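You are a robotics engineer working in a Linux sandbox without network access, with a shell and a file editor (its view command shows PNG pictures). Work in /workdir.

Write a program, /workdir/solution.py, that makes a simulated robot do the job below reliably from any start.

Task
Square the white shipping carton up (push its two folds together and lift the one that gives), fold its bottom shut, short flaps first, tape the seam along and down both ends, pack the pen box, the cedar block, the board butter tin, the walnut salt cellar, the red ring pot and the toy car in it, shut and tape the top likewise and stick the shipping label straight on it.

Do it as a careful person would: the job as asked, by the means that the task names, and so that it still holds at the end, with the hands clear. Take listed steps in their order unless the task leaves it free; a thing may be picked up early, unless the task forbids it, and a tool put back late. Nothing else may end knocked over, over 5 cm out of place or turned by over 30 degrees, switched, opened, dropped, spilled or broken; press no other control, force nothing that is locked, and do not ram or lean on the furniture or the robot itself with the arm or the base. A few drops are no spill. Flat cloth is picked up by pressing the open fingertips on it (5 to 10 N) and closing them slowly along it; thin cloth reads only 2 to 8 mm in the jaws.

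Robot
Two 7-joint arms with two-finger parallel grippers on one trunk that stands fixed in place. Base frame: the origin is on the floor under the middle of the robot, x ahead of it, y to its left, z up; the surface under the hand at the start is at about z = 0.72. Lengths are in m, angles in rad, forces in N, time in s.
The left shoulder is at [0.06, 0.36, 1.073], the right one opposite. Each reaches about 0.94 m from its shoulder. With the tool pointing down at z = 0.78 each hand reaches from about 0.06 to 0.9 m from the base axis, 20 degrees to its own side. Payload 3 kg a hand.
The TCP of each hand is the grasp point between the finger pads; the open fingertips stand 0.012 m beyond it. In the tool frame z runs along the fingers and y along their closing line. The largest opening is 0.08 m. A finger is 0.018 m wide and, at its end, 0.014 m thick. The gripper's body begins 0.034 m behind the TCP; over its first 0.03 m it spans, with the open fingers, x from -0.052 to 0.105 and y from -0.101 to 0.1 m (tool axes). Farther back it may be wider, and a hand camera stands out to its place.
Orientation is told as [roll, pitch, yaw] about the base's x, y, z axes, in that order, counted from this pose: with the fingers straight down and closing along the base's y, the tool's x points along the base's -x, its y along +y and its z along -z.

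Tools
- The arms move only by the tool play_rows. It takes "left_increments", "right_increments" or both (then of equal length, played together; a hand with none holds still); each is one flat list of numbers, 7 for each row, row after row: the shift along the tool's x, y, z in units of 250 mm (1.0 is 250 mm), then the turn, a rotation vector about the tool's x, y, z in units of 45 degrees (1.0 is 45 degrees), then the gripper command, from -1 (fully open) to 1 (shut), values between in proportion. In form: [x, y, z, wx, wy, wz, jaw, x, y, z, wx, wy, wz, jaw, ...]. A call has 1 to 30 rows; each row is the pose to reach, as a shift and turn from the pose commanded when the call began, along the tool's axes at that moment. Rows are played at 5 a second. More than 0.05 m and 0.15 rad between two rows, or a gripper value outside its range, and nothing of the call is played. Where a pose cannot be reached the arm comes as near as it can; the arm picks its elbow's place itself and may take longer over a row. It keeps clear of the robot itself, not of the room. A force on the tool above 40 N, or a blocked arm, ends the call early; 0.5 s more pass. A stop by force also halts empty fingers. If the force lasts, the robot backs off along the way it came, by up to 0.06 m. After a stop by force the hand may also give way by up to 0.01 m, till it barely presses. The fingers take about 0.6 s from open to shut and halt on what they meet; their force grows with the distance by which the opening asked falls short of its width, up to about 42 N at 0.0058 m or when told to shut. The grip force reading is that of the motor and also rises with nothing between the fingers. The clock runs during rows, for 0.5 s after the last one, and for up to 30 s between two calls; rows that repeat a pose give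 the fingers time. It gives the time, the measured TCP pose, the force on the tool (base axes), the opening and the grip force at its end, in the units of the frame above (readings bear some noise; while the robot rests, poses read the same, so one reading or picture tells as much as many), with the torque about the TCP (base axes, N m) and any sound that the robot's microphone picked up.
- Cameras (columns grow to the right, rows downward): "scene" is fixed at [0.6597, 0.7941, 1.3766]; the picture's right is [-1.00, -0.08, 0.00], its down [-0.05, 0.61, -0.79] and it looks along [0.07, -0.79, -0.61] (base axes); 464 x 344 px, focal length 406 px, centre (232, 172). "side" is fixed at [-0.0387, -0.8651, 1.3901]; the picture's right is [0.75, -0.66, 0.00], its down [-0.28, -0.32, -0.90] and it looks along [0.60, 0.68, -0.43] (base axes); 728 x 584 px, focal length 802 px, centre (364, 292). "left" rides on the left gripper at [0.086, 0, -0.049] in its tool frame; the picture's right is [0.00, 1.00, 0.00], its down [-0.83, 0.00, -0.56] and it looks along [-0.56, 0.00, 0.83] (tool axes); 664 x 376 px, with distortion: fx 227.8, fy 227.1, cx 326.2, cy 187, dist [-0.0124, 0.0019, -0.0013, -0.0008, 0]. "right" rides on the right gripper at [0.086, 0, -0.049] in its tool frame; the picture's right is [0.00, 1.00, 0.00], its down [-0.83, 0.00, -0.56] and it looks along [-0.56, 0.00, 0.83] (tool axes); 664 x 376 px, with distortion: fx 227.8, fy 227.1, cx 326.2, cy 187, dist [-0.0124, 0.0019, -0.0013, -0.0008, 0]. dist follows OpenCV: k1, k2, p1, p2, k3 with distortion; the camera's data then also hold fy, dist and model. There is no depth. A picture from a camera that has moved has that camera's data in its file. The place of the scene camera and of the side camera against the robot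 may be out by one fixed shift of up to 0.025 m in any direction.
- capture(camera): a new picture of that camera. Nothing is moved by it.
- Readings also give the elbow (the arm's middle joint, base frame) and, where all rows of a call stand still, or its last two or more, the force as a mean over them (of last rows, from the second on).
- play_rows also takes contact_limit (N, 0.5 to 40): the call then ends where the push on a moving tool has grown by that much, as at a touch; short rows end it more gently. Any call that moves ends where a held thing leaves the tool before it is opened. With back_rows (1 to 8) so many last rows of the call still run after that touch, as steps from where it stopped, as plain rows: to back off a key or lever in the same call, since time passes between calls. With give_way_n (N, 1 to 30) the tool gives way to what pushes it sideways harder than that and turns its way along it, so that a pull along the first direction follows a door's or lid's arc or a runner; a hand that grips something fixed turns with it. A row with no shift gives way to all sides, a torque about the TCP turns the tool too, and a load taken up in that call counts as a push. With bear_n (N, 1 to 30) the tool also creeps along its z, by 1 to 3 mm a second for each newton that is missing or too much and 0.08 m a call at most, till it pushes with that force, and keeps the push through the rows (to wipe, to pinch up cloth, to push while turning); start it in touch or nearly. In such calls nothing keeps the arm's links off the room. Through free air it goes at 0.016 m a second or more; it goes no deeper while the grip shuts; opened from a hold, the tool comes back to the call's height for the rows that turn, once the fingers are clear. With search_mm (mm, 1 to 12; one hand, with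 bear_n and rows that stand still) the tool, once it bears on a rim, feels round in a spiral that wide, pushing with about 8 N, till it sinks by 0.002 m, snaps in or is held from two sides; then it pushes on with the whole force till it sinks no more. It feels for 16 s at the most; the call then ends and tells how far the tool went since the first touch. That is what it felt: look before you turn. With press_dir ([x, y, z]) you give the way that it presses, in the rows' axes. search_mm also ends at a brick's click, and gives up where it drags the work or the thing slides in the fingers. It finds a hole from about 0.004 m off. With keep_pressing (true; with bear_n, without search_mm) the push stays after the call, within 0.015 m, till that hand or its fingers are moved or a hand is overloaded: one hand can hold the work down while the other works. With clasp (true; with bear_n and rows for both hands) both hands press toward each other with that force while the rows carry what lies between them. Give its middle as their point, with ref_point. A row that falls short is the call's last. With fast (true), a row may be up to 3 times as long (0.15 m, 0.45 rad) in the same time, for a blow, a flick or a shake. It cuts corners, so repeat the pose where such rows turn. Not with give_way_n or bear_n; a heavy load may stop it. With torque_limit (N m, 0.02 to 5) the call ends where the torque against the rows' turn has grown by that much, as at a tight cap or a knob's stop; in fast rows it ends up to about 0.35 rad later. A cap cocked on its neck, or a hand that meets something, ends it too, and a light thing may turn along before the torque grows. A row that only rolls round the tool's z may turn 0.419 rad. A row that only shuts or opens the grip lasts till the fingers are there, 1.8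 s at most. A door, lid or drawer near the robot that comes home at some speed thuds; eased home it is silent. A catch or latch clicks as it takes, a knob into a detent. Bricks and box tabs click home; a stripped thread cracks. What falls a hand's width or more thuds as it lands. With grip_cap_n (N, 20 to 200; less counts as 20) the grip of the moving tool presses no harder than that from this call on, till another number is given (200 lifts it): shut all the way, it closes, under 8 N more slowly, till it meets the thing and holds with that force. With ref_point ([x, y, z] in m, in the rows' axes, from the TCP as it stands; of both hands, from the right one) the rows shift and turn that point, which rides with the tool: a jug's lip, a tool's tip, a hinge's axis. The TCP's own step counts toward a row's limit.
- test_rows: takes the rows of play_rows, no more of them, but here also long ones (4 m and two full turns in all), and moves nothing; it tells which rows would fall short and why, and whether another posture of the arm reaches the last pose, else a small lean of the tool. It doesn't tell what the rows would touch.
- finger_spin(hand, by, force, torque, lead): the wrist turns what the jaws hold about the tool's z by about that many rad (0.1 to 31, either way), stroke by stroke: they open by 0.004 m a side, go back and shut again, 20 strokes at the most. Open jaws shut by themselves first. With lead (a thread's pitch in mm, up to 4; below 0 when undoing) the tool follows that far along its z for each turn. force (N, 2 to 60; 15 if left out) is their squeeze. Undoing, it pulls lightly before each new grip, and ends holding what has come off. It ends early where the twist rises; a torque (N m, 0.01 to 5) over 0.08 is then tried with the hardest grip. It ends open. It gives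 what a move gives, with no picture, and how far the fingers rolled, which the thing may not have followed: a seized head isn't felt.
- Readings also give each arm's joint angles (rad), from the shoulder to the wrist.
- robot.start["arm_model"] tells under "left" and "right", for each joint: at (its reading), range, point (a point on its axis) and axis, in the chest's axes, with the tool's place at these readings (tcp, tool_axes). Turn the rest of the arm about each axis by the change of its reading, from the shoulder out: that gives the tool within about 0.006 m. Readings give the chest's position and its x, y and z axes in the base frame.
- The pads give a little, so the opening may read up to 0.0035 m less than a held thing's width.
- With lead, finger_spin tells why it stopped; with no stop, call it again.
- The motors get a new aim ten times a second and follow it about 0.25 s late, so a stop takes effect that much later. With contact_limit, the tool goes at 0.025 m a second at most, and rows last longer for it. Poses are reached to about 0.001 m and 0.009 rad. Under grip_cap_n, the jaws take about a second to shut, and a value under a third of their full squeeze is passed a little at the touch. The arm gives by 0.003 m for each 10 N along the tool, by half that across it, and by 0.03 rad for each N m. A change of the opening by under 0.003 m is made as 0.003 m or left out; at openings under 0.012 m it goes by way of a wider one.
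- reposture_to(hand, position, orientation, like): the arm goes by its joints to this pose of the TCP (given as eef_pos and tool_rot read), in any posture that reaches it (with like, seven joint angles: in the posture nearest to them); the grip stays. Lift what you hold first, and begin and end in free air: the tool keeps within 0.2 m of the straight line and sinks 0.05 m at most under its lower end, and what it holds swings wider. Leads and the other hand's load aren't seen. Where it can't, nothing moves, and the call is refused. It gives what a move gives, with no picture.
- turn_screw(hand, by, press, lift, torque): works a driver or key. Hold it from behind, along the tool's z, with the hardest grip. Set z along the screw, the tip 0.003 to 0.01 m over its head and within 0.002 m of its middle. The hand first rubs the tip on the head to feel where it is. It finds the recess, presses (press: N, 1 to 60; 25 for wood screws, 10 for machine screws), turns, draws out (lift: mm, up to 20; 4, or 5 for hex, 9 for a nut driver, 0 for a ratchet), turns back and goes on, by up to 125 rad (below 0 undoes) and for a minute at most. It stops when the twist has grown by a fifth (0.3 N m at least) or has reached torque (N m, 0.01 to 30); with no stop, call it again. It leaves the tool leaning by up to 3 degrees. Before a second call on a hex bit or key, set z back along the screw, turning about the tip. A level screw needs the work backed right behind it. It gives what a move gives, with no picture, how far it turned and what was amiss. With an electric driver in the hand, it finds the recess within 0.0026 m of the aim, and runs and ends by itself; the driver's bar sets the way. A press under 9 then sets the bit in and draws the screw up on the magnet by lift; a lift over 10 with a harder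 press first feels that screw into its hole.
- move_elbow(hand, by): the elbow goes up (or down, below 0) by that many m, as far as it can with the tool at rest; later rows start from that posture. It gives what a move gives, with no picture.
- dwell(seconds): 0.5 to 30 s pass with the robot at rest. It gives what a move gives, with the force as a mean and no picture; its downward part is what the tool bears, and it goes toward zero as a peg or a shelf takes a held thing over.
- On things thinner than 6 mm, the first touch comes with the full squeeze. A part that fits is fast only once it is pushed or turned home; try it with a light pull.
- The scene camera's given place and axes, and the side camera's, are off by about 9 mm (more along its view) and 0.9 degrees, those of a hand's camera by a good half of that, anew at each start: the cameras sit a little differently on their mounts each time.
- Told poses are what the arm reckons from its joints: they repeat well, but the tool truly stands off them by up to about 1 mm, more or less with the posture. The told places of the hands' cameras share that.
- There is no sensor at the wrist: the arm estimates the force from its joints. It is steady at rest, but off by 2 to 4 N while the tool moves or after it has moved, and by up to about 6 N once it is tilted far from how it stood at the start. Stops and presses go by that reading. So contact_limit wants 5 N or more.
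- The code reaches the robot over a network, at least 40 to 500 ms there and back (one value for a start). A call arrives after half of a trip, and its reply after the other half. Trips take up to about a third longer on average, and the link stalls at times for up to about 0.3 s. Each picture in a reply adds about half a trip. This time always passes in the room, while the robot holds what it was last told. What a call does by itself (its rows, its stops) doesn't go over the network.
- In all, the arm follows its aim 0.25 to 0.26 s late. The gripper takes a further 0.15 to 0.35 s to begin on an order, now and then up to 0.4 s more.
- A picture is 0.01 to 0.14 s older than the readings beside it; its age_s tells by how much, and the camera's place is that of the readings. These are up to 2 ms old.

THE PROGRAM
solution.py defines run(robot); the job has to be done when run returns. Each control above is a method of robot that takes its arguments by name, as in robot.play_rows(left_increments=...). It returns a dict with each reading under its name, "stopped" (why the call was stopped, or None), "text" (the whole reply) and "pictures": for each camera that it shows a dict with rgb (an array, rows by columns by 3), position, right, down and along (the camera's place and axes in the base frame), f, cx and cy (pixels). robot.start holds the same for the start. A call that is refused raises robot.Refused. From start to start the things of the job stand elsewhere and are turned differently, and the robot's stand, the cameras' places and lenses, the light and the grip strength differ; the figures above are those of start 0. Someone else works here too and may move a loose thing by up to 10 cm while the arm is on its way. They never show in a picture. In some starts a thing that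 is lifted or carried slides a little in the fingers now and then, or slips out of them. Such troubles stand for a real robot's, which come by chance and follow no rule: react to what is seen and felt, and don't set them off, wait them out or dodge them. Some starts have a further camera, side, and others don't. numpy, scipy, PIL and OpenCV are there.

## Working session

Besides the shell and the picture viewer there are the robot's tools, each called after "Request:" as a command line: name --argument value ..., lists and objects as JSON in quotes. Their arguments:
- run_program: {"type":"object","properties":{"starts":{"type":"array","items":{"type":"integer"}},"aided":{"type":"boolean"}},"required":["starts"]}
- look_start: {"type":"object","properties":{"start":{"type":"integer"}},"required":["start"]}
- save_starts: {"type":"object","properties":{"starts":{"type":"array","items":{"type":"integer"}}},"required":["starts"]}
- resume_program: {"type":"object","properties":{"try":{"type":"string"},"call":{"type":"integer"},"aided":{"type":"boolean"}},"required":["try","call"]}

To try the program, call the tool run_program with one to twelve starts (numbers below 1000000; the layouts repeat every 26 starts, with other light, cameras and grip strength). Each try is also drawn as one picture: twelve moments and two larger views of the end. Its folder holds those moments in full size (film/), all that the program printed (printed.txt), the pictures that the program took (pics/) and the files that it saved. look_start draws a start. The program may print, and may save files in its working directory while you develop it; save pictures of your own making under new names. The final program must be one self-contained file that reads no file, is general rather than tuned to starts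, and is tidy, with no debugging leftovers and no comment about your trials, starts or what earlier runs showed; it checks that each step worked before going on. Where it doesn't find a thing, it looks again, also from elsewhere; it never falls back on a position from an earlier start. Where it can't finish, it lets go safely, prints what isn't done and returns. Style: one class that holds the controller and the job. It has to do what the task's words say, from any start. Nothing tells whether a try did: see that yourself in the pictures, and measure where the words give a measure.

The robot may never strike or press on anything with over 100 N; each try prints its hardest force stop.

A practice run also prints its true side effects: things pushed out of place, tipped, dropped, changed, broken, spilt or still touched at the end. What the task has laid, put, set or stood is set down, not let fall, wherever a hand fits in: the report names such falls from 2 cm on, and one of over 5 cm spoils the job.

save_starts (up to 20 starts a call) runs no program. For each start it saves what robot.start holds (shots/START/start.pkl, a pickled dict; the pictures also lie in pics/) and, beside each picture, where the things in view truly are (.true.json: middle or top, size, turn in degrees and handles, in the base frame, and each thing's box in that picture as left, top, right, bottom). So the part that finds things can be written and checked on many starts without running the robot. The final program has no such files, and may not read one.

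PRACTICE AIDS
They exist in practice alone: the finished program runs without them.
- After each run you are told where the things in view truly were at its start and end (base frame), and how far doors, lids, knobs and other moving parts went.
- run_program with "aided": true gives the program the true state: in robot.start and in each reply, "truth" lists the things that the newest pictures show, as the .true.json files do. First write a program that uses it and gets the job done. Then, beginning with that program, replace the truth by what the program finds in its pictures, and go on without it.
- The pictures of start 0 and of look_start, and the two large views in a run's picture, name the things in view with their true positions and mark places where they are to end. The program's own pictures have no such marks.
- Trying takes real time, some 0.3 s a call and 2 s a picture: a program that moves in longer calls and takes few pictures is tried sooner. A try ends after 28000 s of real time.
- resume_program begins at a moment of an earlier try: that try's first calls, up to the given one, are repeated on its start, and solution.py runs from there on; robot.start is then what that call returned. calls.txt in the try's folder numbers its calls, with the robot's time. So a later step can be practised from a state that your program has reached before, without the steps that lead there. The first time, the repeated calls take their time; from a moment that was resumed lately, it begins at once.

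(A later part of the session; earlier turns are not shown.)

```bash
cd /workdir && rm -rf src_v6 && cp -r src src_v6 && python3 build.py --final && wc solution.py && sed -n 1,400p solution.py
```

```text
 1537  9848 84589 solution.py
"""Erect a flat shipping carton, tape its bottom, pack six goods, tape its top and label it.

Poses are 4 x 4 matrices in the base frame; lengths are in metres and angles in degrees.
A box frame lies on the table under the box's middle, with x along the seam.
"""
import itertools
import math
from collections import namedtuple
from contextlib import suppress
from functools import partial
from types import SimpleNamespace

import cv2
import numpy as np
from scipy.optimize import least_squares
from scipy.spatial.transform import Rotation

X, Y, Z = np.eye(3)
DOWN = np.diag([-1.0, 1.0, -1.0])
HANDS = ("left", "right")
SIDE = {"left": 1, "right": -1}
TABLE = 0.72
FINGERTIP = 0.012  # beyond the TCP
TRIES = 5  # for each step of the job

# The carton: hinge lines from its middle, flap length and board thickness.
HALF_LENGTH, HALF_WIDTH = 0.122, 0.087
LONG_HINGE, SHORT_HINGE, FLAP, BOARD = 0.051, 0.047, 0.086, 0.0035
FLAPS = [(0, -1), (1, 0), (0, 1), (-1, 0)]  # each is named by the way from the box's middle to its wall
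BOTTOM_UP, UPRIGHT = 0.187, 2 * LONG_HINGE + BOARD / 2  # the deck: how high its upper hinges stand

# Where the box stands while it is shut and taped (x, y, heading): the gun's whole path is in reach there.
WORKPLACE = (0.67, -0.078, -11)
LABEL_PLACE = (0.67, 0.0, 4)  # there the box leaves room for the hand at the label feeder
LABEL_LINE = 0.042  # of the label, beside the seam

FLOOR = 0.0075  # of the upright box, above the table
BOARD_SIZE, BOARD_TOP = (0.19, 0.31), 0.015  # of the order board

# The goods in packing order. Length, width, width where the jaws hold it, height and height of the grasp; the row
# across the box and the offset from the jaws toward that row's wall; then places along the seam: where the jaws set it
# down and where they get behind it, each with the hand's lean, and where it is pushed to.
Good = namedtuple("Good", "length width waist height grasp row offset down behind goal")
GOODS = {
    "pen box": Good(0.15, 0.04, 0.039, 0.024, 0.024, 1, -0.026, (-0.024, -9), (0.018, 0), -0.088),
    "cedar block": Good(0.07, 0.042, 0.042, 0.022, 0.02, 1, 0.008, (0.019, 1), (-0.026, -12), 0.094),
    "board butter tin": Good(0.054, 0.054, 0.053, 0.026, 0.025, 1, 0.004, (0.019, 1), (-0.03, -16), 0.048),
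    "walnut salt cellar": Good(0.055, 0.055, 0.054, 0.035, 0.03, -1, 0.004, (0.019, 2), (-0.03, -16), 0.088),
    "red ring pot": Good(0.042, 0.042, 0.041, 0.032, 0.022, -1, 0.004, (0.012, -2), None, 0.012),
    "toy car": Good(0.084, 0.041, 0.026, 0.032, 0.02, 1, 0.002, (-0.026, -12), None, -0.026),
}
SHOULDER = np.array([0.06, 0.36, 1.073])  # the left one
REACH = 0.84  # level from it, for taking a good
DRAWN_TO = 0.812  # the distance to which a good beyond that is dragged
SPARE_PLACES = [(0.70, 0.39), (0.795, 0.39), (0.605, 0.39)]  # on the table beside the order board

# Arm postures from which the two-handed moves stay clear of the joint limits.
POSTURES = {
    "ready": {"left": [0.2, 0.1, 0.1, 2.0, 0.0, 1.0, 0.3], "right": [0.2, 0.1, 0.1, 2.0, 0.0, 1.0, 0.3]},
    "hold flap": {"left": [0.66, 1.0, 0.32, 1.81, -2.25, 1.33, -0.44]},
    "clasp": {"left": [-0.1, 0.9, 0.5, 1.67, 1.2, 0.8, 0.2], "right": [-0.1, 0.8, 0.1, 1.7, 1.3, 1.2, 0.1]},
    "turn over": {"left": [0.1, 1.0, 0.2, 1.1, 1.0, 1.4, -2.1], "right": [-0.4, 0.4, 0.4, 2.2, 1.5, 0.9, -2.5]},
    "label": {"right": [-0.88, 0.89, 1.0, 1.85, -2.53, 0.47, 0.33]},
}

# Where the left hand looks at the flat carton from: target x and y, azimuth, slant, distance. The right mirrors it.
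CALIBRATION_VIEWS = [(0.74, 0.16, 180, 32, 0.33), (0.74, 0.06, 135, 50, 0.37), (0.70, 0.06, 90, 42, 0.35),
                     (0.68, 0.16, 135, 15, 0.34)]
CARTON_VIEWS = [(122, 48, 0.38), (100, 42, 0.36), (135, 52, 0.43)]  # for later looks: azimuth, slant, distance

# Colours as ranges of logarithms against the carton's white: lightness, red over green, green over blue.
TONES = {
    "red": [(-1.9, -0.15), (0.6, 1.7), (-0.1, 0.4)], "tape": [(-1.55, -0.05), (0.23, 0.6), (0.25, 0.9)],
    "green": [(-1.9, -0.45), (-0.7, -0.03), (0.0, 0.45)], "blue": [(-1.6, 0.1), (-0.7, -0.04), (-0.9, -0.16)],
    "yellow": [(-1.2, 0.4), (-0.02, 0.38), (0.5, 2.0)], "cedar": [(-1.65, 0.0), (0.32, 0.72), (0.03, 0.42)],
    "walnut": [(-1.8, -0.8), (0.15, 0.45), (0.05, 0.4)], "maple": [(-0.8, 0.6), (0.03, 0.25), (0.17, 0.39)],
    "paper": [(-0.5, 0.5), (-0.11, 0.11), (-0.13, 0.13)], "black": [(-1.9, -0.65), (-0.17, 0.07), (-0.22, 0.06)],
    "board": [(-1.2, 0.3), (0.07, 0.24), (0.19, 0.45)], "grey": [(-1.4, 0.4), (-0.08, 0.07), (-0.12, 0.12)],
}

# The solids by which a thing is known: colour (None if it only hides others), length, width (0 if round), middle,
# bottom and top.
SOLIDS = {
    "pen box": [("green", 0.148, 0.037, 0, 0, 0, 0.025)],
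    "cedar block": [("cedar", 0.023, 0.041, 0.0235, 0, 0, 0.022), ("cedar", 0.023, 0.041, -0.0235, 0, 0, 0.022),
                    (None, 0.024, 0.041, 0, 0, 0, 0.022)],
    "board butter tin": [("grey", 0.052, 0, 0, 0, 0, 0), (None, 0.054, 0, 0, 0, 0, 0.026),
                         ("yellow", 0.047, 0, 0, 0, 0.026, 0.026)],
    "walnut salt cellar": [("walnut", 0.051, 0, 0, 0, 0, 0.024), ("maple", 0.0545, 0, 0, 0, 0.024, 0.033)],
    "red ring pot": [("red", 0.04, 0, 0, 0, 0.004, 0.028)],
    "toy car": [("blue", 0.082, 0.025, 0, 0, 0.014, 0.018), ("blue", 0.041, 0.025, -0.0085, 0, 0.018, 0.032)],
    "order board": [("board", *BOARD_SIZE, 0, 0, BOARD_TOP, BOARD_TOP)],
    "tape gun": [(None, 0.125, 0.05, 0.06, 0.005, 0, 0.003), ("red", 0.129, 0.018, -0.0545, 0, 0.015, 0.042),
                 ("red", 0.0735, 0, 0.071, 0.0265, 0.011, 0.011), ("tape", 0.108, 0, 0.072, 0.0265, 0.012, 0.054),
                 ("red", 0.0735, 0, 0.071, 0.0265, 0.053, 0.053)],
    "shipping label": [("black", 0.12, 0.118, 0, 0.026, 0, 0.074), ("paper", 0.076, 0.115, 0, 0, 0.0755, 0.0755)],
}
# By how much a thing can have tipped over about its length in a fall, if it then looks different.
TIPS = {"pen box": [90], "cedar block": [90], "board butter tin": [180], "walnut salt cellar": [90, 180],
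        "red ring pot": [90], "toy car": [90, 180], "tape gun": [180]}
Sighting = namedtuple("Sighting", "score pose tip")


class Trouble(Exception):
    """A step did not work."""


def unit(v):
    v = np.asarray(v, float)
    return v / np.linalg.norm(v)


def sin(deg):
    return np.sin(np.radians(deg))


def cos(deg):
    return np.cos(np.radians(deg))


def turn(axis, deg):
    return Rotation.from_rotvec(unit(axis) * math.radians(deg)).as_matrix()


def frame(p=(0, 0, 0), R=np.eye(3)):
    T = np.eye(4)
    T[:3, :3], T[:3, 3] = R, p
    return T


def on_table(x, y, yaw):
    return frame([x, y, TABLE], turn(Z, yaw))


def heading(T):
    return math.degrees(math.atan2(T[1, 0], T[0, 0]))


def wrap(deg, period=360):
    return (deg + period / 2) % period - period / 2


def shifted(T, d):
    return frame(T[:3, 3] + d, T[:3, :3])


def raised(T, h):
    return shifted(T, h * Z)


def apply(T, points):
    return np.asarray(points, float) @ T[:3, :3].T + T[:3, 3]


def aim(z, x):
    """The tool axes with the fingers along z and the camera toward x."""
    z = unit(z)
    y = unit(np.cross(z, x))
    return np.column_stack([np.cross(y, z), y, z])


def blend(A, B, t):
    w = Rotation.from_matrix(A[:3, :3].T @ B[:3, :3]).as_rotvec()
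    return frame(A[:3, 3] + t * (B[:3, 3] - A[:3, 3]), A[:3, :3] @ Rotation.from_rotvec(w * t).as_matrix())


def from_shoulder(T):
    return math.dist(T[:2, 3], SHOULDER[:2])


def outward(T):
    return unit((T[:3, 3] - SHOULDER) * [1, 1, 0])


def apart(A, B):
    """Distance and angle between two poses."""
    angle = Rotation.from_matrix(A[:3, :3].T @ B[:3, :3]).magnitude()
    return np.linalg.norm(A[:3, 3] - B[:3, 3]), math.degrees(angle)


HAND_CAMERA = frame([0.086, 0, -0.049], np.column_stack([Y, -unit([0.83, 0, 0.56]), unit([-0.56, 0, 0.83])]))
GUN_SAG = frame(-0.003 * Z, turn(Y, -4))  # upside down, the tape gun sinks onto the end of its handle
PARKED = {"left": frame([0.52, 0.28, 1.06], DOWN), "right": frame([0.52, -0.40, 1.06], DOWN)}


class CartonPacker:
    """The controller of both arms and the packing job."""

    def __init__(self, robot):
        self.robot = robot
        self.readings = dict(robot.start)
        self.aimed = {hand: self.pose(hand) for hand in HANDS}
        self.opening = dict.fromkeys(HANDS, 0.08)
        self.sounds = ""
        self.correction = {}  # of each hand camera's mount
        self.white = {}  # the carton's colour in each camera
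        self.views = None  # the pictures of the carton, as long as nothing has been done to it since
        self.tube = None  # the lowest wall of the lying carton
        self.shear = 0  # the angle between its walls
        self.box = None  # the standing carton
        self.deck = BOTTOM_UP
        self.flaps = dict.fromkeys(FLAPS, 0)  # how far the upper flaps lean in
        self.strips = 0  # of tape on the upper seam
        self.roller = None  # the tape gun's, in the right tool's frame
        self.gun_rest = None  # the grasp at which the gun was picked up
        self.board = None  # the order board
        self.board_rest = None  # where it lay before a good was dragged against it
        self.tips = dict.fromkeys(SOLIDS, 0)  # as the things were last seen
        self.packed = set()
        self.wiped = False  # the label
        self.unload = None  # puts back what a hand holds
        self.tries = 0  # that the present step has had

    # ------------------------------------------------------------------ motion

    def call(self, control, **arguments):
        try:
            reply = getattr(self.robot, control)(**arguments)
        except self.robot.Refused as refusal:
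            raise Trouble(f"{control} was refused: {refusal}") from refusal
        self.readings.update(reply)
        self.sounds += "".join(line for line in reply["text"].splitlines() if line.startswith("heard"))
        return reply

    def pose(self, hand):
        R = Rotation.from_euler("xyz", self.readings[hand + "_tool_rot"]).as_matrix() @ DOWN
        return frame(self.readings[hand + "_eef_pos"], R)

    def force(self, hand):
        return np.array(self.readings[hand + "_wrist_force"])

    def gap(self, hand):
        return self.readings[hand + "_finger_gap"]

    def give(self, hand, point=(0, 0, 0)):
        """How far a point that rides with the tool is pushed from where it was told to go."""
        return apply(self.pose(hand), point) - apply(self.aimed[hand], point)

    def play(self, rows, **options):
        """Play rows of (pose, opening) for each hand. Returns why they ended early, or None."""
        count = len(next(iter(rows.values())))
        for first in range(0, count, 30):
            arguments = {}
            for hand, path in rows.items():
                start, numbers = np.linalg.inv(self.aimed[hand]), []
                for T, opening in path[first:first + 30]:
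                    step = start @ T
                    numbers += [*(step[:3, 3] / 0.25), *(Rotation.from_matrix(step[:3, :3]).as_rotvec() * 4 / math.pi),
                                np.clip(1 - opening / 0.04, -1, 1)]
                    self.aimed[hand], self.opening[hand] = T, opening
                arguments[hand + "_increments"] = [float(n) for n in numbers]
            stop = self.call("play_rows", **arguments, **options)["stopped"]
            for hand in rows:
                distance, angle = apart(self.aimed[hand], self.pose(hand))
                if distance > 0.006 + 0.0007 * np.linalg.norm(self.force(hand)) or angle > 9:
                    stop = stop or f"the {hand} hand fell short by {distance:.3f} m and {angle:.0f} degrees"
            if stop:
                self.aimed = {hand: self.pose(hand) for hand in HANDS}
                return stop
        return None

    def attempt(self, left=None, right=None, pace=0.045, twist=8.0, **options):
        """Take the hands in step through waypoints: each a pose, or a pose with the opening to have there."""
        ways = {hand: way if isinstance(way, list) else [way]
                for hand, way in zip(HANDS, (left, right)) if way is not None}
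        rows = {hand: [(self.aimed[hand], self.opening[hand])] for hand in ways}
        for leg in range(max(map(len, ways.values()))):
            goals, count = {}, 1
            for hand, way in ways.items():
                goal = way[min(leg, len(way) - 1)]
                goals[hand] = goal if isinstance(goal, tuple) else (goal, rows[hand][-1][1])
                distance, angle = apart(rows[hand][-1][0], goals[hand][0])
                count = max(count, math.ceil(distance / pace), math.ceil(angle / twist))
            for hand, (T, opening) in goals.items():
                T0, opening0 = rows[hand][-1]
                rows[hand] += [(blend(T0, T, t), opening0 + t * (opening - opening0))
                               for t in np.arange(1, count + 1) / count]
        return self.play({hand: path[1:] for hand, path in rows.items()}, **options)

    def move(self, left=None, right=None, **options):
        stop = self.attempt(left, right, **options)
        if stop:
            raise Trouble(stop)

    def travel(self, left=None, right=None, **options):
        """A move that begins in free air, where the hands stand just as they were told."""
        for hand, way in zip(HANDS, (left, right)):
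            distance, angle = apart(self.aimed[hand], self.pose(hand))
            if way is not None and (distance > 0.0025 or angle > 2.5):
                self.aimed[hand] = self.pose(hand)
        self.move(left, right, **options)

    def grip(self, hand, opening, **options):
        """Ask for an opening and wait till the jaws have it or stand still. Returns their gap."""
        for _ in range(4):
            before = self.gap(hand)
            self.play({hand: [(self.aimed[hand], opening)] * 2}, **options)
            if min(abs(self.gap(hand) - opening), abs(self.gap(hand) - before)) < 0.0025:
                break
        return self.gap(hand)

    def reposture(self, hand, T, posture):
        angles = Rotation.from_matrix(T[:3, :3] @ DOWN).as_euler("xyz")
        stop = self.call("reposture_to", hand=hand, position=T[:3, 3].tolist(), orientation=angles.tolist(),
                         like=POSTURES[posture][hand])["stopped"]
        self.aimed[hand] = self.pose(hand) if stop else T
        if stop:
            raise Trouble(stop)

    def lifted(self, hand, height=1.05):
        return raised(self.aimed[hand], max(0.0, height - self.aimed[hand][2, 3]))

    def rise(self, *hands, height=1.05):
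        self.travel(**{hand: self.lifted(hand, height) for hand in hands})

    def park(self, *hands):
        """Straight up, then out of the other hand's way with open jaws."""
        self.travel(**{hand: [self.lifted(hand), (PARKED[hand], 0.08)] for hand in hands})

    def reset(self, *hands):
        """Park the hands with their arms in the usual posture."""
        for hand in hands:
            stop = self.attempt(**{hand: self.lifted(hand)})
            if self.aimed[hand][2, 3] < 0.98:
                raise Trouble(stop)
            try:
                self.reposture(hand, PARKED[hand], "ready")
            except Trouble:
                self.attempt(**{hand: blend(self.aimed[hand], PARKED[hand], 0.25)})
                self.reposture(hand, PARKED[hand], "ready")

    def put_down(self, hand, rest, clearance=0.22):
        """Set what the hand holds down at this grasp, unless it is gone. Returns whether it was still there."""
        held = self.grip(hand, 0) > 0.008
        if held:
            over = raised(rest, clearance)
            self.move(**{hand: [self.lifted(hand, over[2, 3]), over, raised(rest, 0.02)]}, pace=0.03)
            self.attempt(**{hand: rest}, pace=0.004, contact_limit=10)
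            self.grip(hand, self.gap(hand) + 0.024)
        self.unload = None
        self.attempt(**{hand: self.lifted(hand, rest[2, 3] + 0.05)}, pace=0.012)
        return held

    def let_go(self):
        """Put back what the hands hold, back them off along their fingers and park them."""
        if self.unload:
            self.unload()
        self.attempt(**{hand: [(self.aimed[hand], min(0.08, self.gap(hand) + 0.01))] * 4
                        + [self.aimed[hand] @ frame(-0.03 * Z)] for hand in HANDS}, pace=0.01)
        self.reset(*HANDS)

    # ------------------------------------------------------------------ cameras

    def make_view(self, hand, picture):
        """An undistorted picture with its camera's pose, as told and as corrected."""
        K = np.array([[picture["f"], 0, picture["cx"]], [0, picture.get("fy", picture["f"]), picture["cy"]], [0, 0, 1]])
        rgb = np.ascontiguousarray(picture["rgb"], np.uint8)
        maps = cv2.initUndistortRectifyMap(K, np.array(picture.get("dist", [0] * 5), float), None, K,
                                           rgb.shape[1::-1], cv2.CV_32FC1)
        axes = np.column_stack([picture["right"], picture["down"], picture["along"]])
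        told = frame(picture["position"], Rotation.from_matrix(axes).as_matrix())
        rgb = cv2.remap(rgb, *maps, cv2.INTER_CUBIC, borderMode=cv2.BORDER_REPLICATE)
        r, g, b = np.log(rgb.astype(np.float32) + 12).transpose(2, 0, 1)
        return SimpleNamespace(rgb=rgb, tones=np.dstack([(r + g + b) / 3, r - g, g - b]), slopes={}, K=K, hand=hand,
                               told=told, pose=told @ self.correction[hand], clear=self.clear_part(K, rgb.shape[:2]))

    @staticmethod
    def clear_part(K, shape):
        """1 where neither the open fingers nor the border spoil a hand camera's picture."""
        clear = np.pad(np.ones((shape[0] - 8, shape[1] - 8), np.float32), 4)
        for side in (1, -1):
            corners = [[x, side * y, z] for z, wide, thick in ((0.016, 0.014, 0.059), (-0.03, 0.02, 0.072))
                       for x in (-wide, wide) for y in (0.035, thick)]
            local = apply(np.linalg.inv(HAND_CAMERA), corners)
            cv2.fillConvexPoly(clear, cv2.convexHull(((local / local[:, 2:]) @ K.T)[:, :2].astype(np.int32)), 0)
        return clear

    def capture(self, hand):
        return self.make_view(hand, self.call("capture", camera=hand)["pictures"][hand])

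    def look(self, *hands):
        """Let the hands come to rest and take a picture with each."""
        self.play({hand: [(self.aimed[hand], self.opening[hand])] for hand in hands})
        return [self.capture(hand) for hand in hands]

    @staticmethod
    def viewpoint(target, azimuth, slant, distance):
        """The tool pose whose camera looks at the target from that azimuth and slant from the vertical."""
        out = turn(Z, azimuth) @ X
        along, right = -(out * sin(slant) + Z * cos(slant)), np.cross(out, Z)
        camera = frame(np.asarray(target) - distance * along, np.column_stack([right, np.cross(along, right), along]))
        return camera @ np.linalg.inv(HAND_CAMERA)

    # ------------------------------------------------------------------ fitting outlines to pictures
    # An outline is a function of parameters (x, y, heading, ...) and of the camera's place. It gives points on a
    # thing's edges, the edges' directions, the directions into their faces and which points are in sight.

    @staticmethod
    def project(view, points):
        local = (points - view.pose[:3, 3]) @ view.pose[:3, :3]
```

```bash
cd /workdir && sed -n 400,790p solution.py
```

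```text
        local = (points - view.pose[:3, 3]) @ view.pose[:3, :3]
        return (local / np.maximum(local[..., 2:], 1e-3)) @ view.K.T[:, :2]

    @staticmethod
    def sample(image, pixels):
        """The image at these pixels, zero outside it."""
        flat = pixels.reshape(-1, 2).astype(np.float32)
        flat = np.pad(flat, ((0, 4096 - len(flat) % 4096), (0, 0))).reshape(-1, 4096, 2)
        values = cv2.remap(image, flat[..., 0], flat[..., 1], cv2.INTER_LINEAR)
        return values.reshape(-1, *image.shape[2:])[:pixels.size // 2].reshape(pixels.shape[:-1] + image.shape[2:])

    @staticmethod
    def slopes(view, blur):
        """Gradients of brightness and of two colour contrasts, across and down the picture."""
        if blur not in view.slopes:
            tones = cv2.GaussianBlur(view.tones @ np.float32([[1, 0, 0], [0, 1.5, 1.5], [0, 1.5, 0]]), (0, 0), blur)
            view.slopes[blur] = [cv2.Sobel(tones, -1, dx, 1 - dx) * view.clear[..., None] * (0.3 + 0.25 * blur) / 2
                                 for dx in (1, 0)]
        return view.slopes[blur]

    def normals(self, view, points, along, inward):
        """Pixels of edge points, and the edges' outward normals in the picture."""
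        pixels = self.project(view, points)
        normal = (self.project(view, points + 0.001 * along) - pixels)[..., ::-1] * [1, -1]
        normal /= np.linalg.norm(normal, axis=-1, keepdims=True) + 1e-9
        inside = np.sum((self.project(view, points + 0.001 * inward) - pixels) * normal, -1, keepdims=True)
        return pixels, np.where(inside > 0, -normal, normal)

    def contrast(self, view, blur, pixels, normal):
        """How plain an edge with that normal is at these pixels; one that is brighter inside counts more."""
        gx, gy = (self.sample(slope, pixels) for slope in self.slopes(view, blur))
        across = gx * normal[..., :1] + gy * normal[..., 1:]
        along = gx * normal[..., 1:] - gy * normal[..., :1]
        across[..., 0] *= np.where(across[..., 0] > 0, 0.6, 1)
        return np.maximum(np.linalg.norm(across, axis=-1) - np.linalg.norm(along, axis=-1), 0)

    def in_sight(self, view, outline, p):
        points, along, inward, visible = outline(p, view.pose[:3, 3])
        index = np.flatnonzero(visible & (self.sample(view.clear, self.project(view, points)) > 0.99))
        return index, points[index], along[index], inward[index]

    def search(self, views, outline, p, shift, swing, step=0.004):
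        """The best of all shifts and turns of an outline on the table, as parameters."""
        moves = np.array(list(itertools.product(np.arange(-shift, shift + step / 2, step), repeat=2)))
        turns = np.arange(-swing, swing + 1, 2.0)
        scores, middle = np.zeros((len(turns), len(moves))), np.r_[p[:2], 0]
        for view in views:
            edges = self.in_sight(view, outline, p)[1:]
            points, along, inward = (part[::1 + len(part) // 130] for part in edges)
            for k, angle in enumerate(turns):
                R = turn(Z, angle)
                turned = (points - middle) @ R.T + middle
                normal = self.normals(view, turned, along @ R.T, inward @ R.T)[1]
                pixels = self.project(view, turned + np.pad(moves, ((0, 0), (0, 1)))[:, None]).astype(np.float32)
                scores[k] += np.tanh(self.contrast(view, 1.8, pixels, normal.astype(np.float32)) / 0.12).sum(1)
        k, m = np.unravel_index(scores.argmax(), scores.shape)
        return np.r_[p[:2] + moves[m], p[2] + turns[k], p[3:]]

    def scan(self, views, outline, p, index, values):
        """The parameters with the best of these values in one place."""
        def score(value):
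            total = 0
            for view in views:
                edges = self.in_sight(view, outline, np.r_[p[:index], value, p[index + 1:]])[1:]
                total += np.sum(np.tanh(self.contrast(view, 1.2, *self.normals(view, *edges)) / 0.12) - 0.35)
            return total

        return np.r_[p[:index], max(values, key=score), p[index + 1:]]

    def snap(self, view, outline, p, reach):
        """For each edge point in sight: the nearest plain edge in the picture, its normal and a weight."""
        index, *edges = self.in_sight(view, outline, p)
        pixels, normal = self.normals(view, *edges)
        steps = np.arange(-reach, reach + 0.1, 0.25)
        probes = (pixels[:, None, None] + steps[:, None, None] * normal[:, None, None]
                  + np.array([-2.0, 0, 2])[:, None] * (normal[:, None, None, ::-1] * [1, -1]))
        strength = self.contrast(view, 0.8, probes, normal[:, None, None]).mean(2)
        best = (strength * (1 - 0.5 * (steps / reach) ** 2)).argmax(1)
        weight = np.tanh(strength[np.arange(len(best)), best] / 0.1) * (np.abs(steps[best]) < reach - 0.2)
        return index, pixels + steps[best, None] * normal, normal, weight

    def misses(self, view, outline, p, snapped):
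        index, targets, normal, weight = snapped
        return weight * np.sum((self.project(view, outline(p, view.pose[:3, 3])[0][index]) - targets) * normal, 1)

    def refine(self, views, outline, p, slack, reaches=(4, 3, 2, 2)):
        """Pull an outline onto the pictures' edges. Returns its parameters and the share of it that was seen."""
        for reach in reaches:
            snapped, start = [self.snap(view, outline, p, reach) for view in views], p
            p = least_squares(lambda q: np.concatenate([self.misses(view, outline, q, edges) for view, edges
                                                        in zip(views, snapped)] + [(q - start) / slack]),
                              p, loss="soft_l1", f_scale=0.4, x_scale=slack, max_nfev=8).x
        return p, np.mean([self.share_seen(view, outline, p, edges) for view, edges in zip(views, snapped)])

    def share_seen(self, view, outline, p, snapped):
        weight = snapped[3]
        return np.sum((weight > 0.4) & (np.abs(self.misses(view, outline, p, snapped)) < weight)) / max(len(weight), 20)

    # ------------------------------------------------------------------ seeing the carton

    @staticmethod
    def carton_outline(T, shear, upper, lower, eye):
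        """The edges of the carton's twelve panels; the flap angles follow the order of FLAPS."""
        side = 0.085 * np.array([cos(shear), sin(shear), 0])
        corners = [-0.12 * X - side, 0.12 * X - side, 0.12 * X + side, -0.12 * X + side]
        panels, drawn = [], []
        for k in range(4):
            span, hinge = corners[(k + 1) % 4] - corners[k], (SHORT_HINGE if k % 2 else LONG_HINGE) * Z
            way = unit(span)
            out = np.array([way[1], -way[0], 0])
            start = corners[k] + out * BOARD / 2
            panels.append([start - hinge, span, 2 * hinge])
            is_open = abs(shear - 90) < 70
            drawn.append([lower > 25, upper[k] > 25, is_open or k % 2 == 0, is_open or k % 2 == 1])
            for up, angle in ((1, upper[k]), (-1, lower)):
                panels.append([start + up * hinge + 0.003 * way, span - 0.006 * way,
                               FLAP * (up * Z * cos(angle) - out * sin(angle))])
                drawn.append([False, True, True, True])
        origin, a, b = (np.array(panels) @ T[:3, :3].T).transpose(1, 0, 2)
        origin = origin + T[:3, 3]
        normal = np.cross(a, b)
        normal /= np.linalg.norm(normal, axis=1, keepdims=True)
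        height = np.sum((eye - origin) * normal, 1)
        face = origin + normal * np.sign(height)[:, None] * BOARD / 2
        long, short = np.linspace(0.06, 0.94, 12), np.linspace(0.12, 0.88, 6)
        s = np.r_[long, long, 0 * short, 0 * short + 1]
        t = np.r_[0 * long, 0 * long + 1, short, short]
        edge = np.repeat(range(4), [12, 12, 6, 6])
        points = (face[:, None] + s[:, None] * a[:, None] + t[:, None] * b[:, None]).reshape(-1, 3)
        along = np.stack([a, a, b, b], 1)[:, edge].reshape(-1, 3)
        inward = np.stack([b, -b, a, -a], 1)[:, edge].reshape(-1, 3)
        rays = points - eye
        with np.errstate(divide="ignore", invalid="ignore"):
            depth = -height / (rays @ normal.T)
            hits = eye + depth[..., None] * rays[:, None] - origin
        hidden = (depth > 0) & (depth < 0.999) & (np.repeat(range(12), len(s))[:, None] != np.arange(12))
        for axis in (a, b):
            hidden &= np.abs(np.sum(hits * axis, 2) / np.sum(axis * axis, 1) - 0.5) < 0.53
        facing = np.abs(height) > 0.12 * np.linalg.norm(eye - origin, axis=1)
        visible = (np.array(drawn)[:, edge] & facing[:, None]).ravel() & ~hidden.any(1)
        return points, along, inward, visible

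    def lying_outline(self, p, eye):
        """The carton on its lowest wall: that wall's middle and heading, and how far the tube is open."""
        middle = [0, -0.085 * cos(p[3]), BOARD + 0.085 * sin(p[3])]
        T = on_table(*p[:3]) @ frame(middle, np.column_stack([-Y, Z, -X]))
        return self.carton_outline(T, p[3], [0] * 4, 0, eye)

    def standing_outline(self, p, eye):
        """The standing box: its middle and heading, its corner angle and its four upper flaps."""
        T = raised(on_table(*p[:3]), self.deck - LONG_HINGE)
        return self.carton_outline(T, p[3], p[4:], 0 if self.deck == BOTTOM_UP else 90, eye)

    def taped_outline(self, p, eye):
        """The shut box, whose seam the tape hides: its middle and heading."""
        points, along, inward, visible = self.standing_outline(np.r_[p, [90] * 5], eye)
        return points, along, inward, visible & (np.abs(apply(np.linalg.inv(on_table(*p)), points)[:, 1]) > 0.025)

    def fit_carton(self, views, outline, p, angles, slack):
        """Fit the carton near where it is expected, else anywhere around; angles lists the values to try."""
        for shift, swing, step in ((0.024, 6, 0.004), (0.12, 46, 0.006)):
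            q = self.search(views, outline, p, shift, swing, step)
            for _ in range(2):
                q = self.refine(views, outline, q, np.r_[slack[:3], np.full(len(p) - 3, 0.5)], (5, 4))[0]
                for index, values in angles.items():
                    q = self.scan(views, outline, q, index, values)
            q, share = self.refine(views, outline, q, slack)
            if share > 0.5:
                return q
        raise Trouble("the carton cannot be seen")

    def see_tube(self, views):
        p = np.r_[self.tube[:2, 3], heading(self.tube), self.shear]
        p = self.fit_carton(views, self.lying_outline, p, {3: np.arange(0, 110, 2)}, np.array([0.01, 0.01, 3, 5]))
        self.tube, self.shear = on_table(*p[:3]), p[3]

    def see_box(self, views):
        p = np.r_[self.box[:2, 3], heading(self.box), 90, [self.flaps[flap] for flap in FLAPS]]
        slack = np.array([0.01, 0.01, 3] + [5] * 5)
        if self.strips:
            p = self.fit_carton(views, self.taped_outline, p[:3], {}, slack[:3])
        else:
            angles = {3: np.arange(80, 101, 2), **{index: np.arange(-12, 100, 3) for index in (4, 6, 5, 7)}}
            p = self.fit_carton(views, self.standing_outline, p, angles, slack)
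            self.flaps = dict(zip(FLAPS, p[4:]))
        self.box = on_table(*p[:3])

    def find_carton(self):
        """Look at the carton with both hands' cameras, if need be from other places. Returns the views."""
        if self.tube is None:
            return self.calibrate()
        if self.box is None:
            see, target = self.see_tube, apply(self.tube, [0, -0.085 * cos(self.shear), 0.14 * sin(self.shear)])
        else:
            see, target = self.see_box, apply(self.box, (self.deck - 0.01) * Z)
        for azimuth, slant, distance in CARTON_VIEWS:
            self.rise(*HANDS)
            self.travel(**{hand: (self.viewpoint(target, side * azimuth, slant, distance), 0.08)
                           for hand, side in SIDE.items()})
            views = self.look(*HANDS)
            with suppress(Trouble):
                see(views)
                return views
        raise Trouble("the carton cannot be found")

    def calibrate(self):
        """Look at the flat carton from several sides and fit its place and the cameras' mounts to all views."""
        self.correction, views = {hand: np.eye(4) for hand in HANDS}, []
        self.rise(*HANDS, height=1.0)
        for x, y, azimuth, slant, distance in CALIBRATION_VIEWS:
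            self.travel(**{hand: self.viewpoint([x, side * y - 0.11, TABLE], side * azimuth, slant,
                                                distance + 0.015 * self.tries) for hand, side in SIDE.items()})
            views += self.look(*HANDS)
        self.fit_mounts(views)
        return views

    def fit_mounts(self, views):
        def mount(q):
            for hand, offset in zip(HANDS, q[4:].reshape(2, 6)):
                self.correction[hand] = frame(offset[:3], Rotation.from_rotvec(offset[3:]).as_matrix())
            for view in views:
                view.pose = view.told @ self.correction[view.hand]

        def misses(q):
            mount(q)
            return np.concatenate([self.misses(view, outline, q[:4], edges) for view, edges in zip(views, snapped)]
                                  + [50 * q[4:]])

        outline = self.lying_outline
        p = self.search(views[2:4], outline, np.array([0.72, -0.04, 0, 2]), 0.12 + 0.02 * self.tries,
                        24 + 6 * self.tries, 0.006)
        snapped = []
        for view in views:
            rough = self.search([view], outline, p, 0.015, 2, 0.003)
            snapped.append(self.snap(view, outline, self.refine([view], outline, rough, [0.01, 0.01, 3, 0.1])[0], 4))
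        q = np.r_[p, np.zeros(12)]
        for reach in (4, 3, 2, 2):
            q = least_squares(misses, q, loss="cauchy", f_scale=0.5, x_scale=[0.01, 0.01, 1, 1] + [0.01] * 12,
                              max_nfev=8).x
            mount(q)
            snapped = [self.snap(view, outline, q[:4], reach) for view in views]
        if min(self.share_seen(view, outline, q[:4], edges) for view, edges in zip(views, snapped)) < 0.65:
            raise Trouble("the flat carton cannot be seen")
        self.tube, self.shear = on_table(*q[:3]), q[3]
        grid = itertools.product(np.linspace(-0.12, 0.12, 9), np.linspace(-0.27, 0.1, 13), [0.008])
        card = apply(self.tube, list(grid))
        for hand in HANDS:
            self.white[hand] = np.median(np.concatenate([
                self.sample(view.tones, pixels)[self.sample(view.clear, pixels) > 0.99]
                for view in views if view.hand == hand for pixels in [self.project(view, card)]]), 0)

    # ------------------------------------------------------------------ seeing things by their colours

    @staticmethod
    def likeness(tones, colour):
        low, high = np.transpose(TONES[colour])
        inside = np.minimum(tones - low, high - tones) / [0.3, 0.07, 0.09]
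        return np.prod(np.clip(0.5 + inside, 0, 1), -1).astype(np.float32)

    @staticmethod
    def edge_directions(image, step, faint):
        """Cosine and sine of twice the edges' angles, fading where the change over a millimetre is faint."""
        smooth = cv2.GaussianBlur(np.float32(image), (0, 0), 0.0012 / step)
        gx, gy = (np.atleast_3d(cv2.Sobel(smooth, -1, dx, 1 - dx)) / (8000 * step) for dx in (1, 0))
        xx, yy, xy = (gx * gx).sum(2), (gy * gy).sum(2), (gx * gy).sum(2)
        return np.dstack([xx - yy, 2 * xy]) / (xx + yy + faint ** 2)[..., None]

    @staticmethod
    def hulls(name, tip):
        """The colour and the corners of each solid of a thing that lies tipped over by that angle."""
        hulls = []
        for colour, length, width, u, v, low, high in SOLIDS[name]:
            rim = ([(a * length / 2, b * width / 2) for a in (1, -1) for b in (1, -1)] if width
                   else [(cos(a) * length / 2, sin(a) * length / 2) for a in range(0, 360, 15)])
            hulls.append((colour, np.array([[u + a, v + b, z] for a, b in rim for z in (low, high)])))
        top = max(corners[:, 2].max() for _, corners in hulls)
        lying = frame((GOODS[name].width / 2 if tip == 90 else top / 2) * Z, turn(X, tip)) @ frame(-top / 2 * Z)
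        if tip and name == "tape gun":
            lying = GUN_SAG @ lying
        return [(colour, apply(lying, corners)) for colour, corners in hulls]

    @staticmethod
    def paint(view, hulls, T, level, step, size):
        """The colour and mask of each solid of a thing at T, as the camera sees it cast on a level plane; the
        highest comes last, and of equal ones the nearest."""
        eye, canvas = view.pose[:3, 3], np.zeros((2 * size + 1,) * 2, np.uint8)
        solids = sorted(((colour, apply(T, corners) - eye) for colour, corners in hulls),
                        key=lambda solid: -np.linalg.norm(solid[1].mean(0) * [1, 1, 10]))
        for k, (_, rays) in enumerate(solids):
            cast = (eye + rays * (level - eye[2]) / rays[:, 2:] - T[:3, 3])[:, 1::-1] / step + size
            cv2.fillConvexPoly(canvas, cv2.convexHull(np.round(cast * 16).astype(np.int32)), k + 1, cv2.LINE_8, 4)
        return [(colour, (canvas == k + 1).astype(np.float32)) for k, (colour, _) in enumerate(solids)]

    def match(self, view, name, tip, T, reach, turns, step):
        """The shift and turn of a thing from T at which its colours fit the picture best."""
        hulls, is_round = self.hulls(name, tip), not any(solid[2] for solid in SOLIDS[name])
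        level = T[2, 3] + np.mean([corners[:, 2].mean() for _, corners in hulls])
        size = int((max(np.hypot(*corners.T[:2]).max() + np.ptp(corners[:, 2]) for _, corners in hulls) + 0.02) / step)
        steps = int(reach / step)
        grid = np.mgrid[-size - steps:size + steps + 1, -size - steps:size + steps + 1].transpose(1, 2, 0) * step
        pixels = self.project(view, np.dstack([T[:2, 3] + grid, np.full(grid.shape[:2], level)]))
        tones, clear = self.sample(view.tones, pixels) - self.white[view.hand], self.sample(view.clear, pixels)
        likeness = {colour: clear * self.likeness(tones, colour) for colour, _ in hulls if colour}
        edges = self.edge_directions(tones * [1, 2, 2], step, 0.015) * clear[..., None]
        best = Sighting(-1, T, tip)
        for angle in [0] if is_round and tip != 90 else turns:
            turned = frame(T[:3, 3], turn(Z, angle) @ T[:3, :3])
            masks, fits = self.paint(view, hulls, turned, level, step, size), []
            for colour in likeness:
                mask = sum(mask for shown, mask in masks if shown == colour)
                core, halo = (cv2.GaussianBlur(mask, (0, 0), blur / step) for blur in (0.0015, 0.006))
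                kernel = core - 0.7 * halo
                if mask.sum() * step ** 2 > 0.00005:
                    fits.append(cv2.matchTemplate(likeness[colour], kernel / np.sum(kernel * mask), cv2.TM_CCORR))
            score = np.mean(fits, 0) * (0.9 if tip else 1)
            if is_round:  # it has to show its rim as well, or on its side its outline
                rim = self.edge_directions(sum(mask for _, mask in masks[0 if tip == 90 else -1:]), step, 1)
                score *= np.maximum(cv2.matchTemplate(edges, rim / np.linalg.norm(rim, axis=2).sum(), cv2.TM_CCORR), 0)
            i, j = np.unravel_index(score.argmax(), score.shape)
            if score[i, j] > best.score:
                best = Sighting(score[i, j], shifted(turned, step * np.array([i - steps, j - steps, 0])), tip)
        return best

    def coverage(self, view, colour, points):
        """The share of these points that has that colour, over the last axis of points."""
        pixels = self.project(view, points)
        likeness = self.likeness(self.sample(view.tones, pixels) - self.white[view.hand], colour)
        return np.mean(likeness * self.sample(view.clear, pixels), -1)

    def spot(self, view, name, near, reach):
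        """The best sighting of a thing within reach of a pose. After a mishap it may have tipped over."""
        sightings, mishap = [], self.tries if name in GOODS else self.gun_rest is not None
        turns = range(-80, 90, 10) if name == "shipping label" else range(0, 360, 10)  # a feeder faces the robot
        start = frame([*near[:2, 3], TABLE + BOARD_TOP * (name in GOODS)], near[:3, :3])
        for tip in [0] + (TIPS.get(name, []) if mishap else []):
            match = partial(self.match, view, name, tip)
            T = match(start, reach, turns, 0.003).pose
            if name in GOODS and any(2 * np.abs(apply(np.linalg.inv(self.board), T[:3, 3])[:2]) > BOARD_SIZE):
                T = raised(T, -BOARD_TOP)
            T = match(T, 0.02, np.arange(-8, 9, 4), 0.0015).pose
            sightings.append(match(T, 0.004, np.arange(-3, 3.1, 0.75), 0.0007))
        return max(sightings, key=lambda sighting: sighting.score)

    def sight(self, hand, names, lookouts):
        """The poses of things, of which the first has to be found. Looks from one lookout after the other till all
        are plainly seen; each lookout is a tool pose with the middle of what it covers."""
        best = dict.fromkeys(names, Sighting(0.4, None, 0))
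        for lookout, area in lookouts:
            wanted = [name for name in names if best[name].score < 0.55]
            if wanted:
                self.travel(**{hand: [self.lifted(hand, 0.97), (lookout, 0.08)]})
                view = self.look(hand)[0]
                best.update({name: max(best[name], self.spot(view, name, area, 0.24), key=lambda found: found.score)
                             for name in wanted})
        if best[names[0]].pose is None:
            raise Trouble(f"the {names[0]} cannot be found")
        self.tips.update({name: found.tip for name, found in best.items()})
        return {name: found.pose for name, found in best.items() if found.pose is not None}

    def home_in(self, hand, name, T, hover):
        """Look at a thing from its hover pose till two looks agree."""
        for _ in range(3):
            self.travel(**{hand: [raised(hover(T), max(0.0, self.aimed[hand][2, 3] - hover(T)[2, 3])), hover(T)]})
            before = T
            score, T, self.tips[name] = self.spot(self.look(hand)[0], name, before, 0.06)
            if score < 0.35:
                break
            if np.linalg.norm(T[:2, 3] - before[:2, 3]) < 0.012:
                return T
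        raise Trouble(f"the {name} is not where it was seen")

    # ------------------------------------------------------------------ squaring the carton up

    @staticmethod
    def at_left_fold(flat, push, lean=0.0):
        return flat @ frame([0, 0.129 - push, 0.0135], turn(X, lean) @ aim(-Z, Y))

    @staticmethod
    def at_right_fold(flat, angle, push):
        y = -0.129 - 0.17 * cos(angle) - BOARD * min(1, 1.2 * sin(angle)) + push
        z = max(0.0135, 0.0045 + 0.17 * sin(angle) - np.interp(angle, [80, 100], [0, 0.004]))
        return flat @ frame([0, y, z], aim(-Z, Y))

    def push_folds(self):
        """Slide the flat carton to a clear place, push its folds together and lift the right one."""
        goal = on_table(0.68, -0.055, 0)
        self.travel(raised(self.at_left_fold(self.tube, 0), 0.22), raised(self.at_right_fold(self.tube, 0, 0), 0.22))
        self.see_tube(self.look(*HANDS))
        flat = self.tube
        left, right = self.at_left_fold(flat, -0.006, 12), self.at_right_fold(flat, 0, -0.008)
        self.travel([(raised(left, 0.1), 0.04), raised(left, 0.03)], [(raised(right, 0.1), 0.04), raised(right, 0.03)])
```

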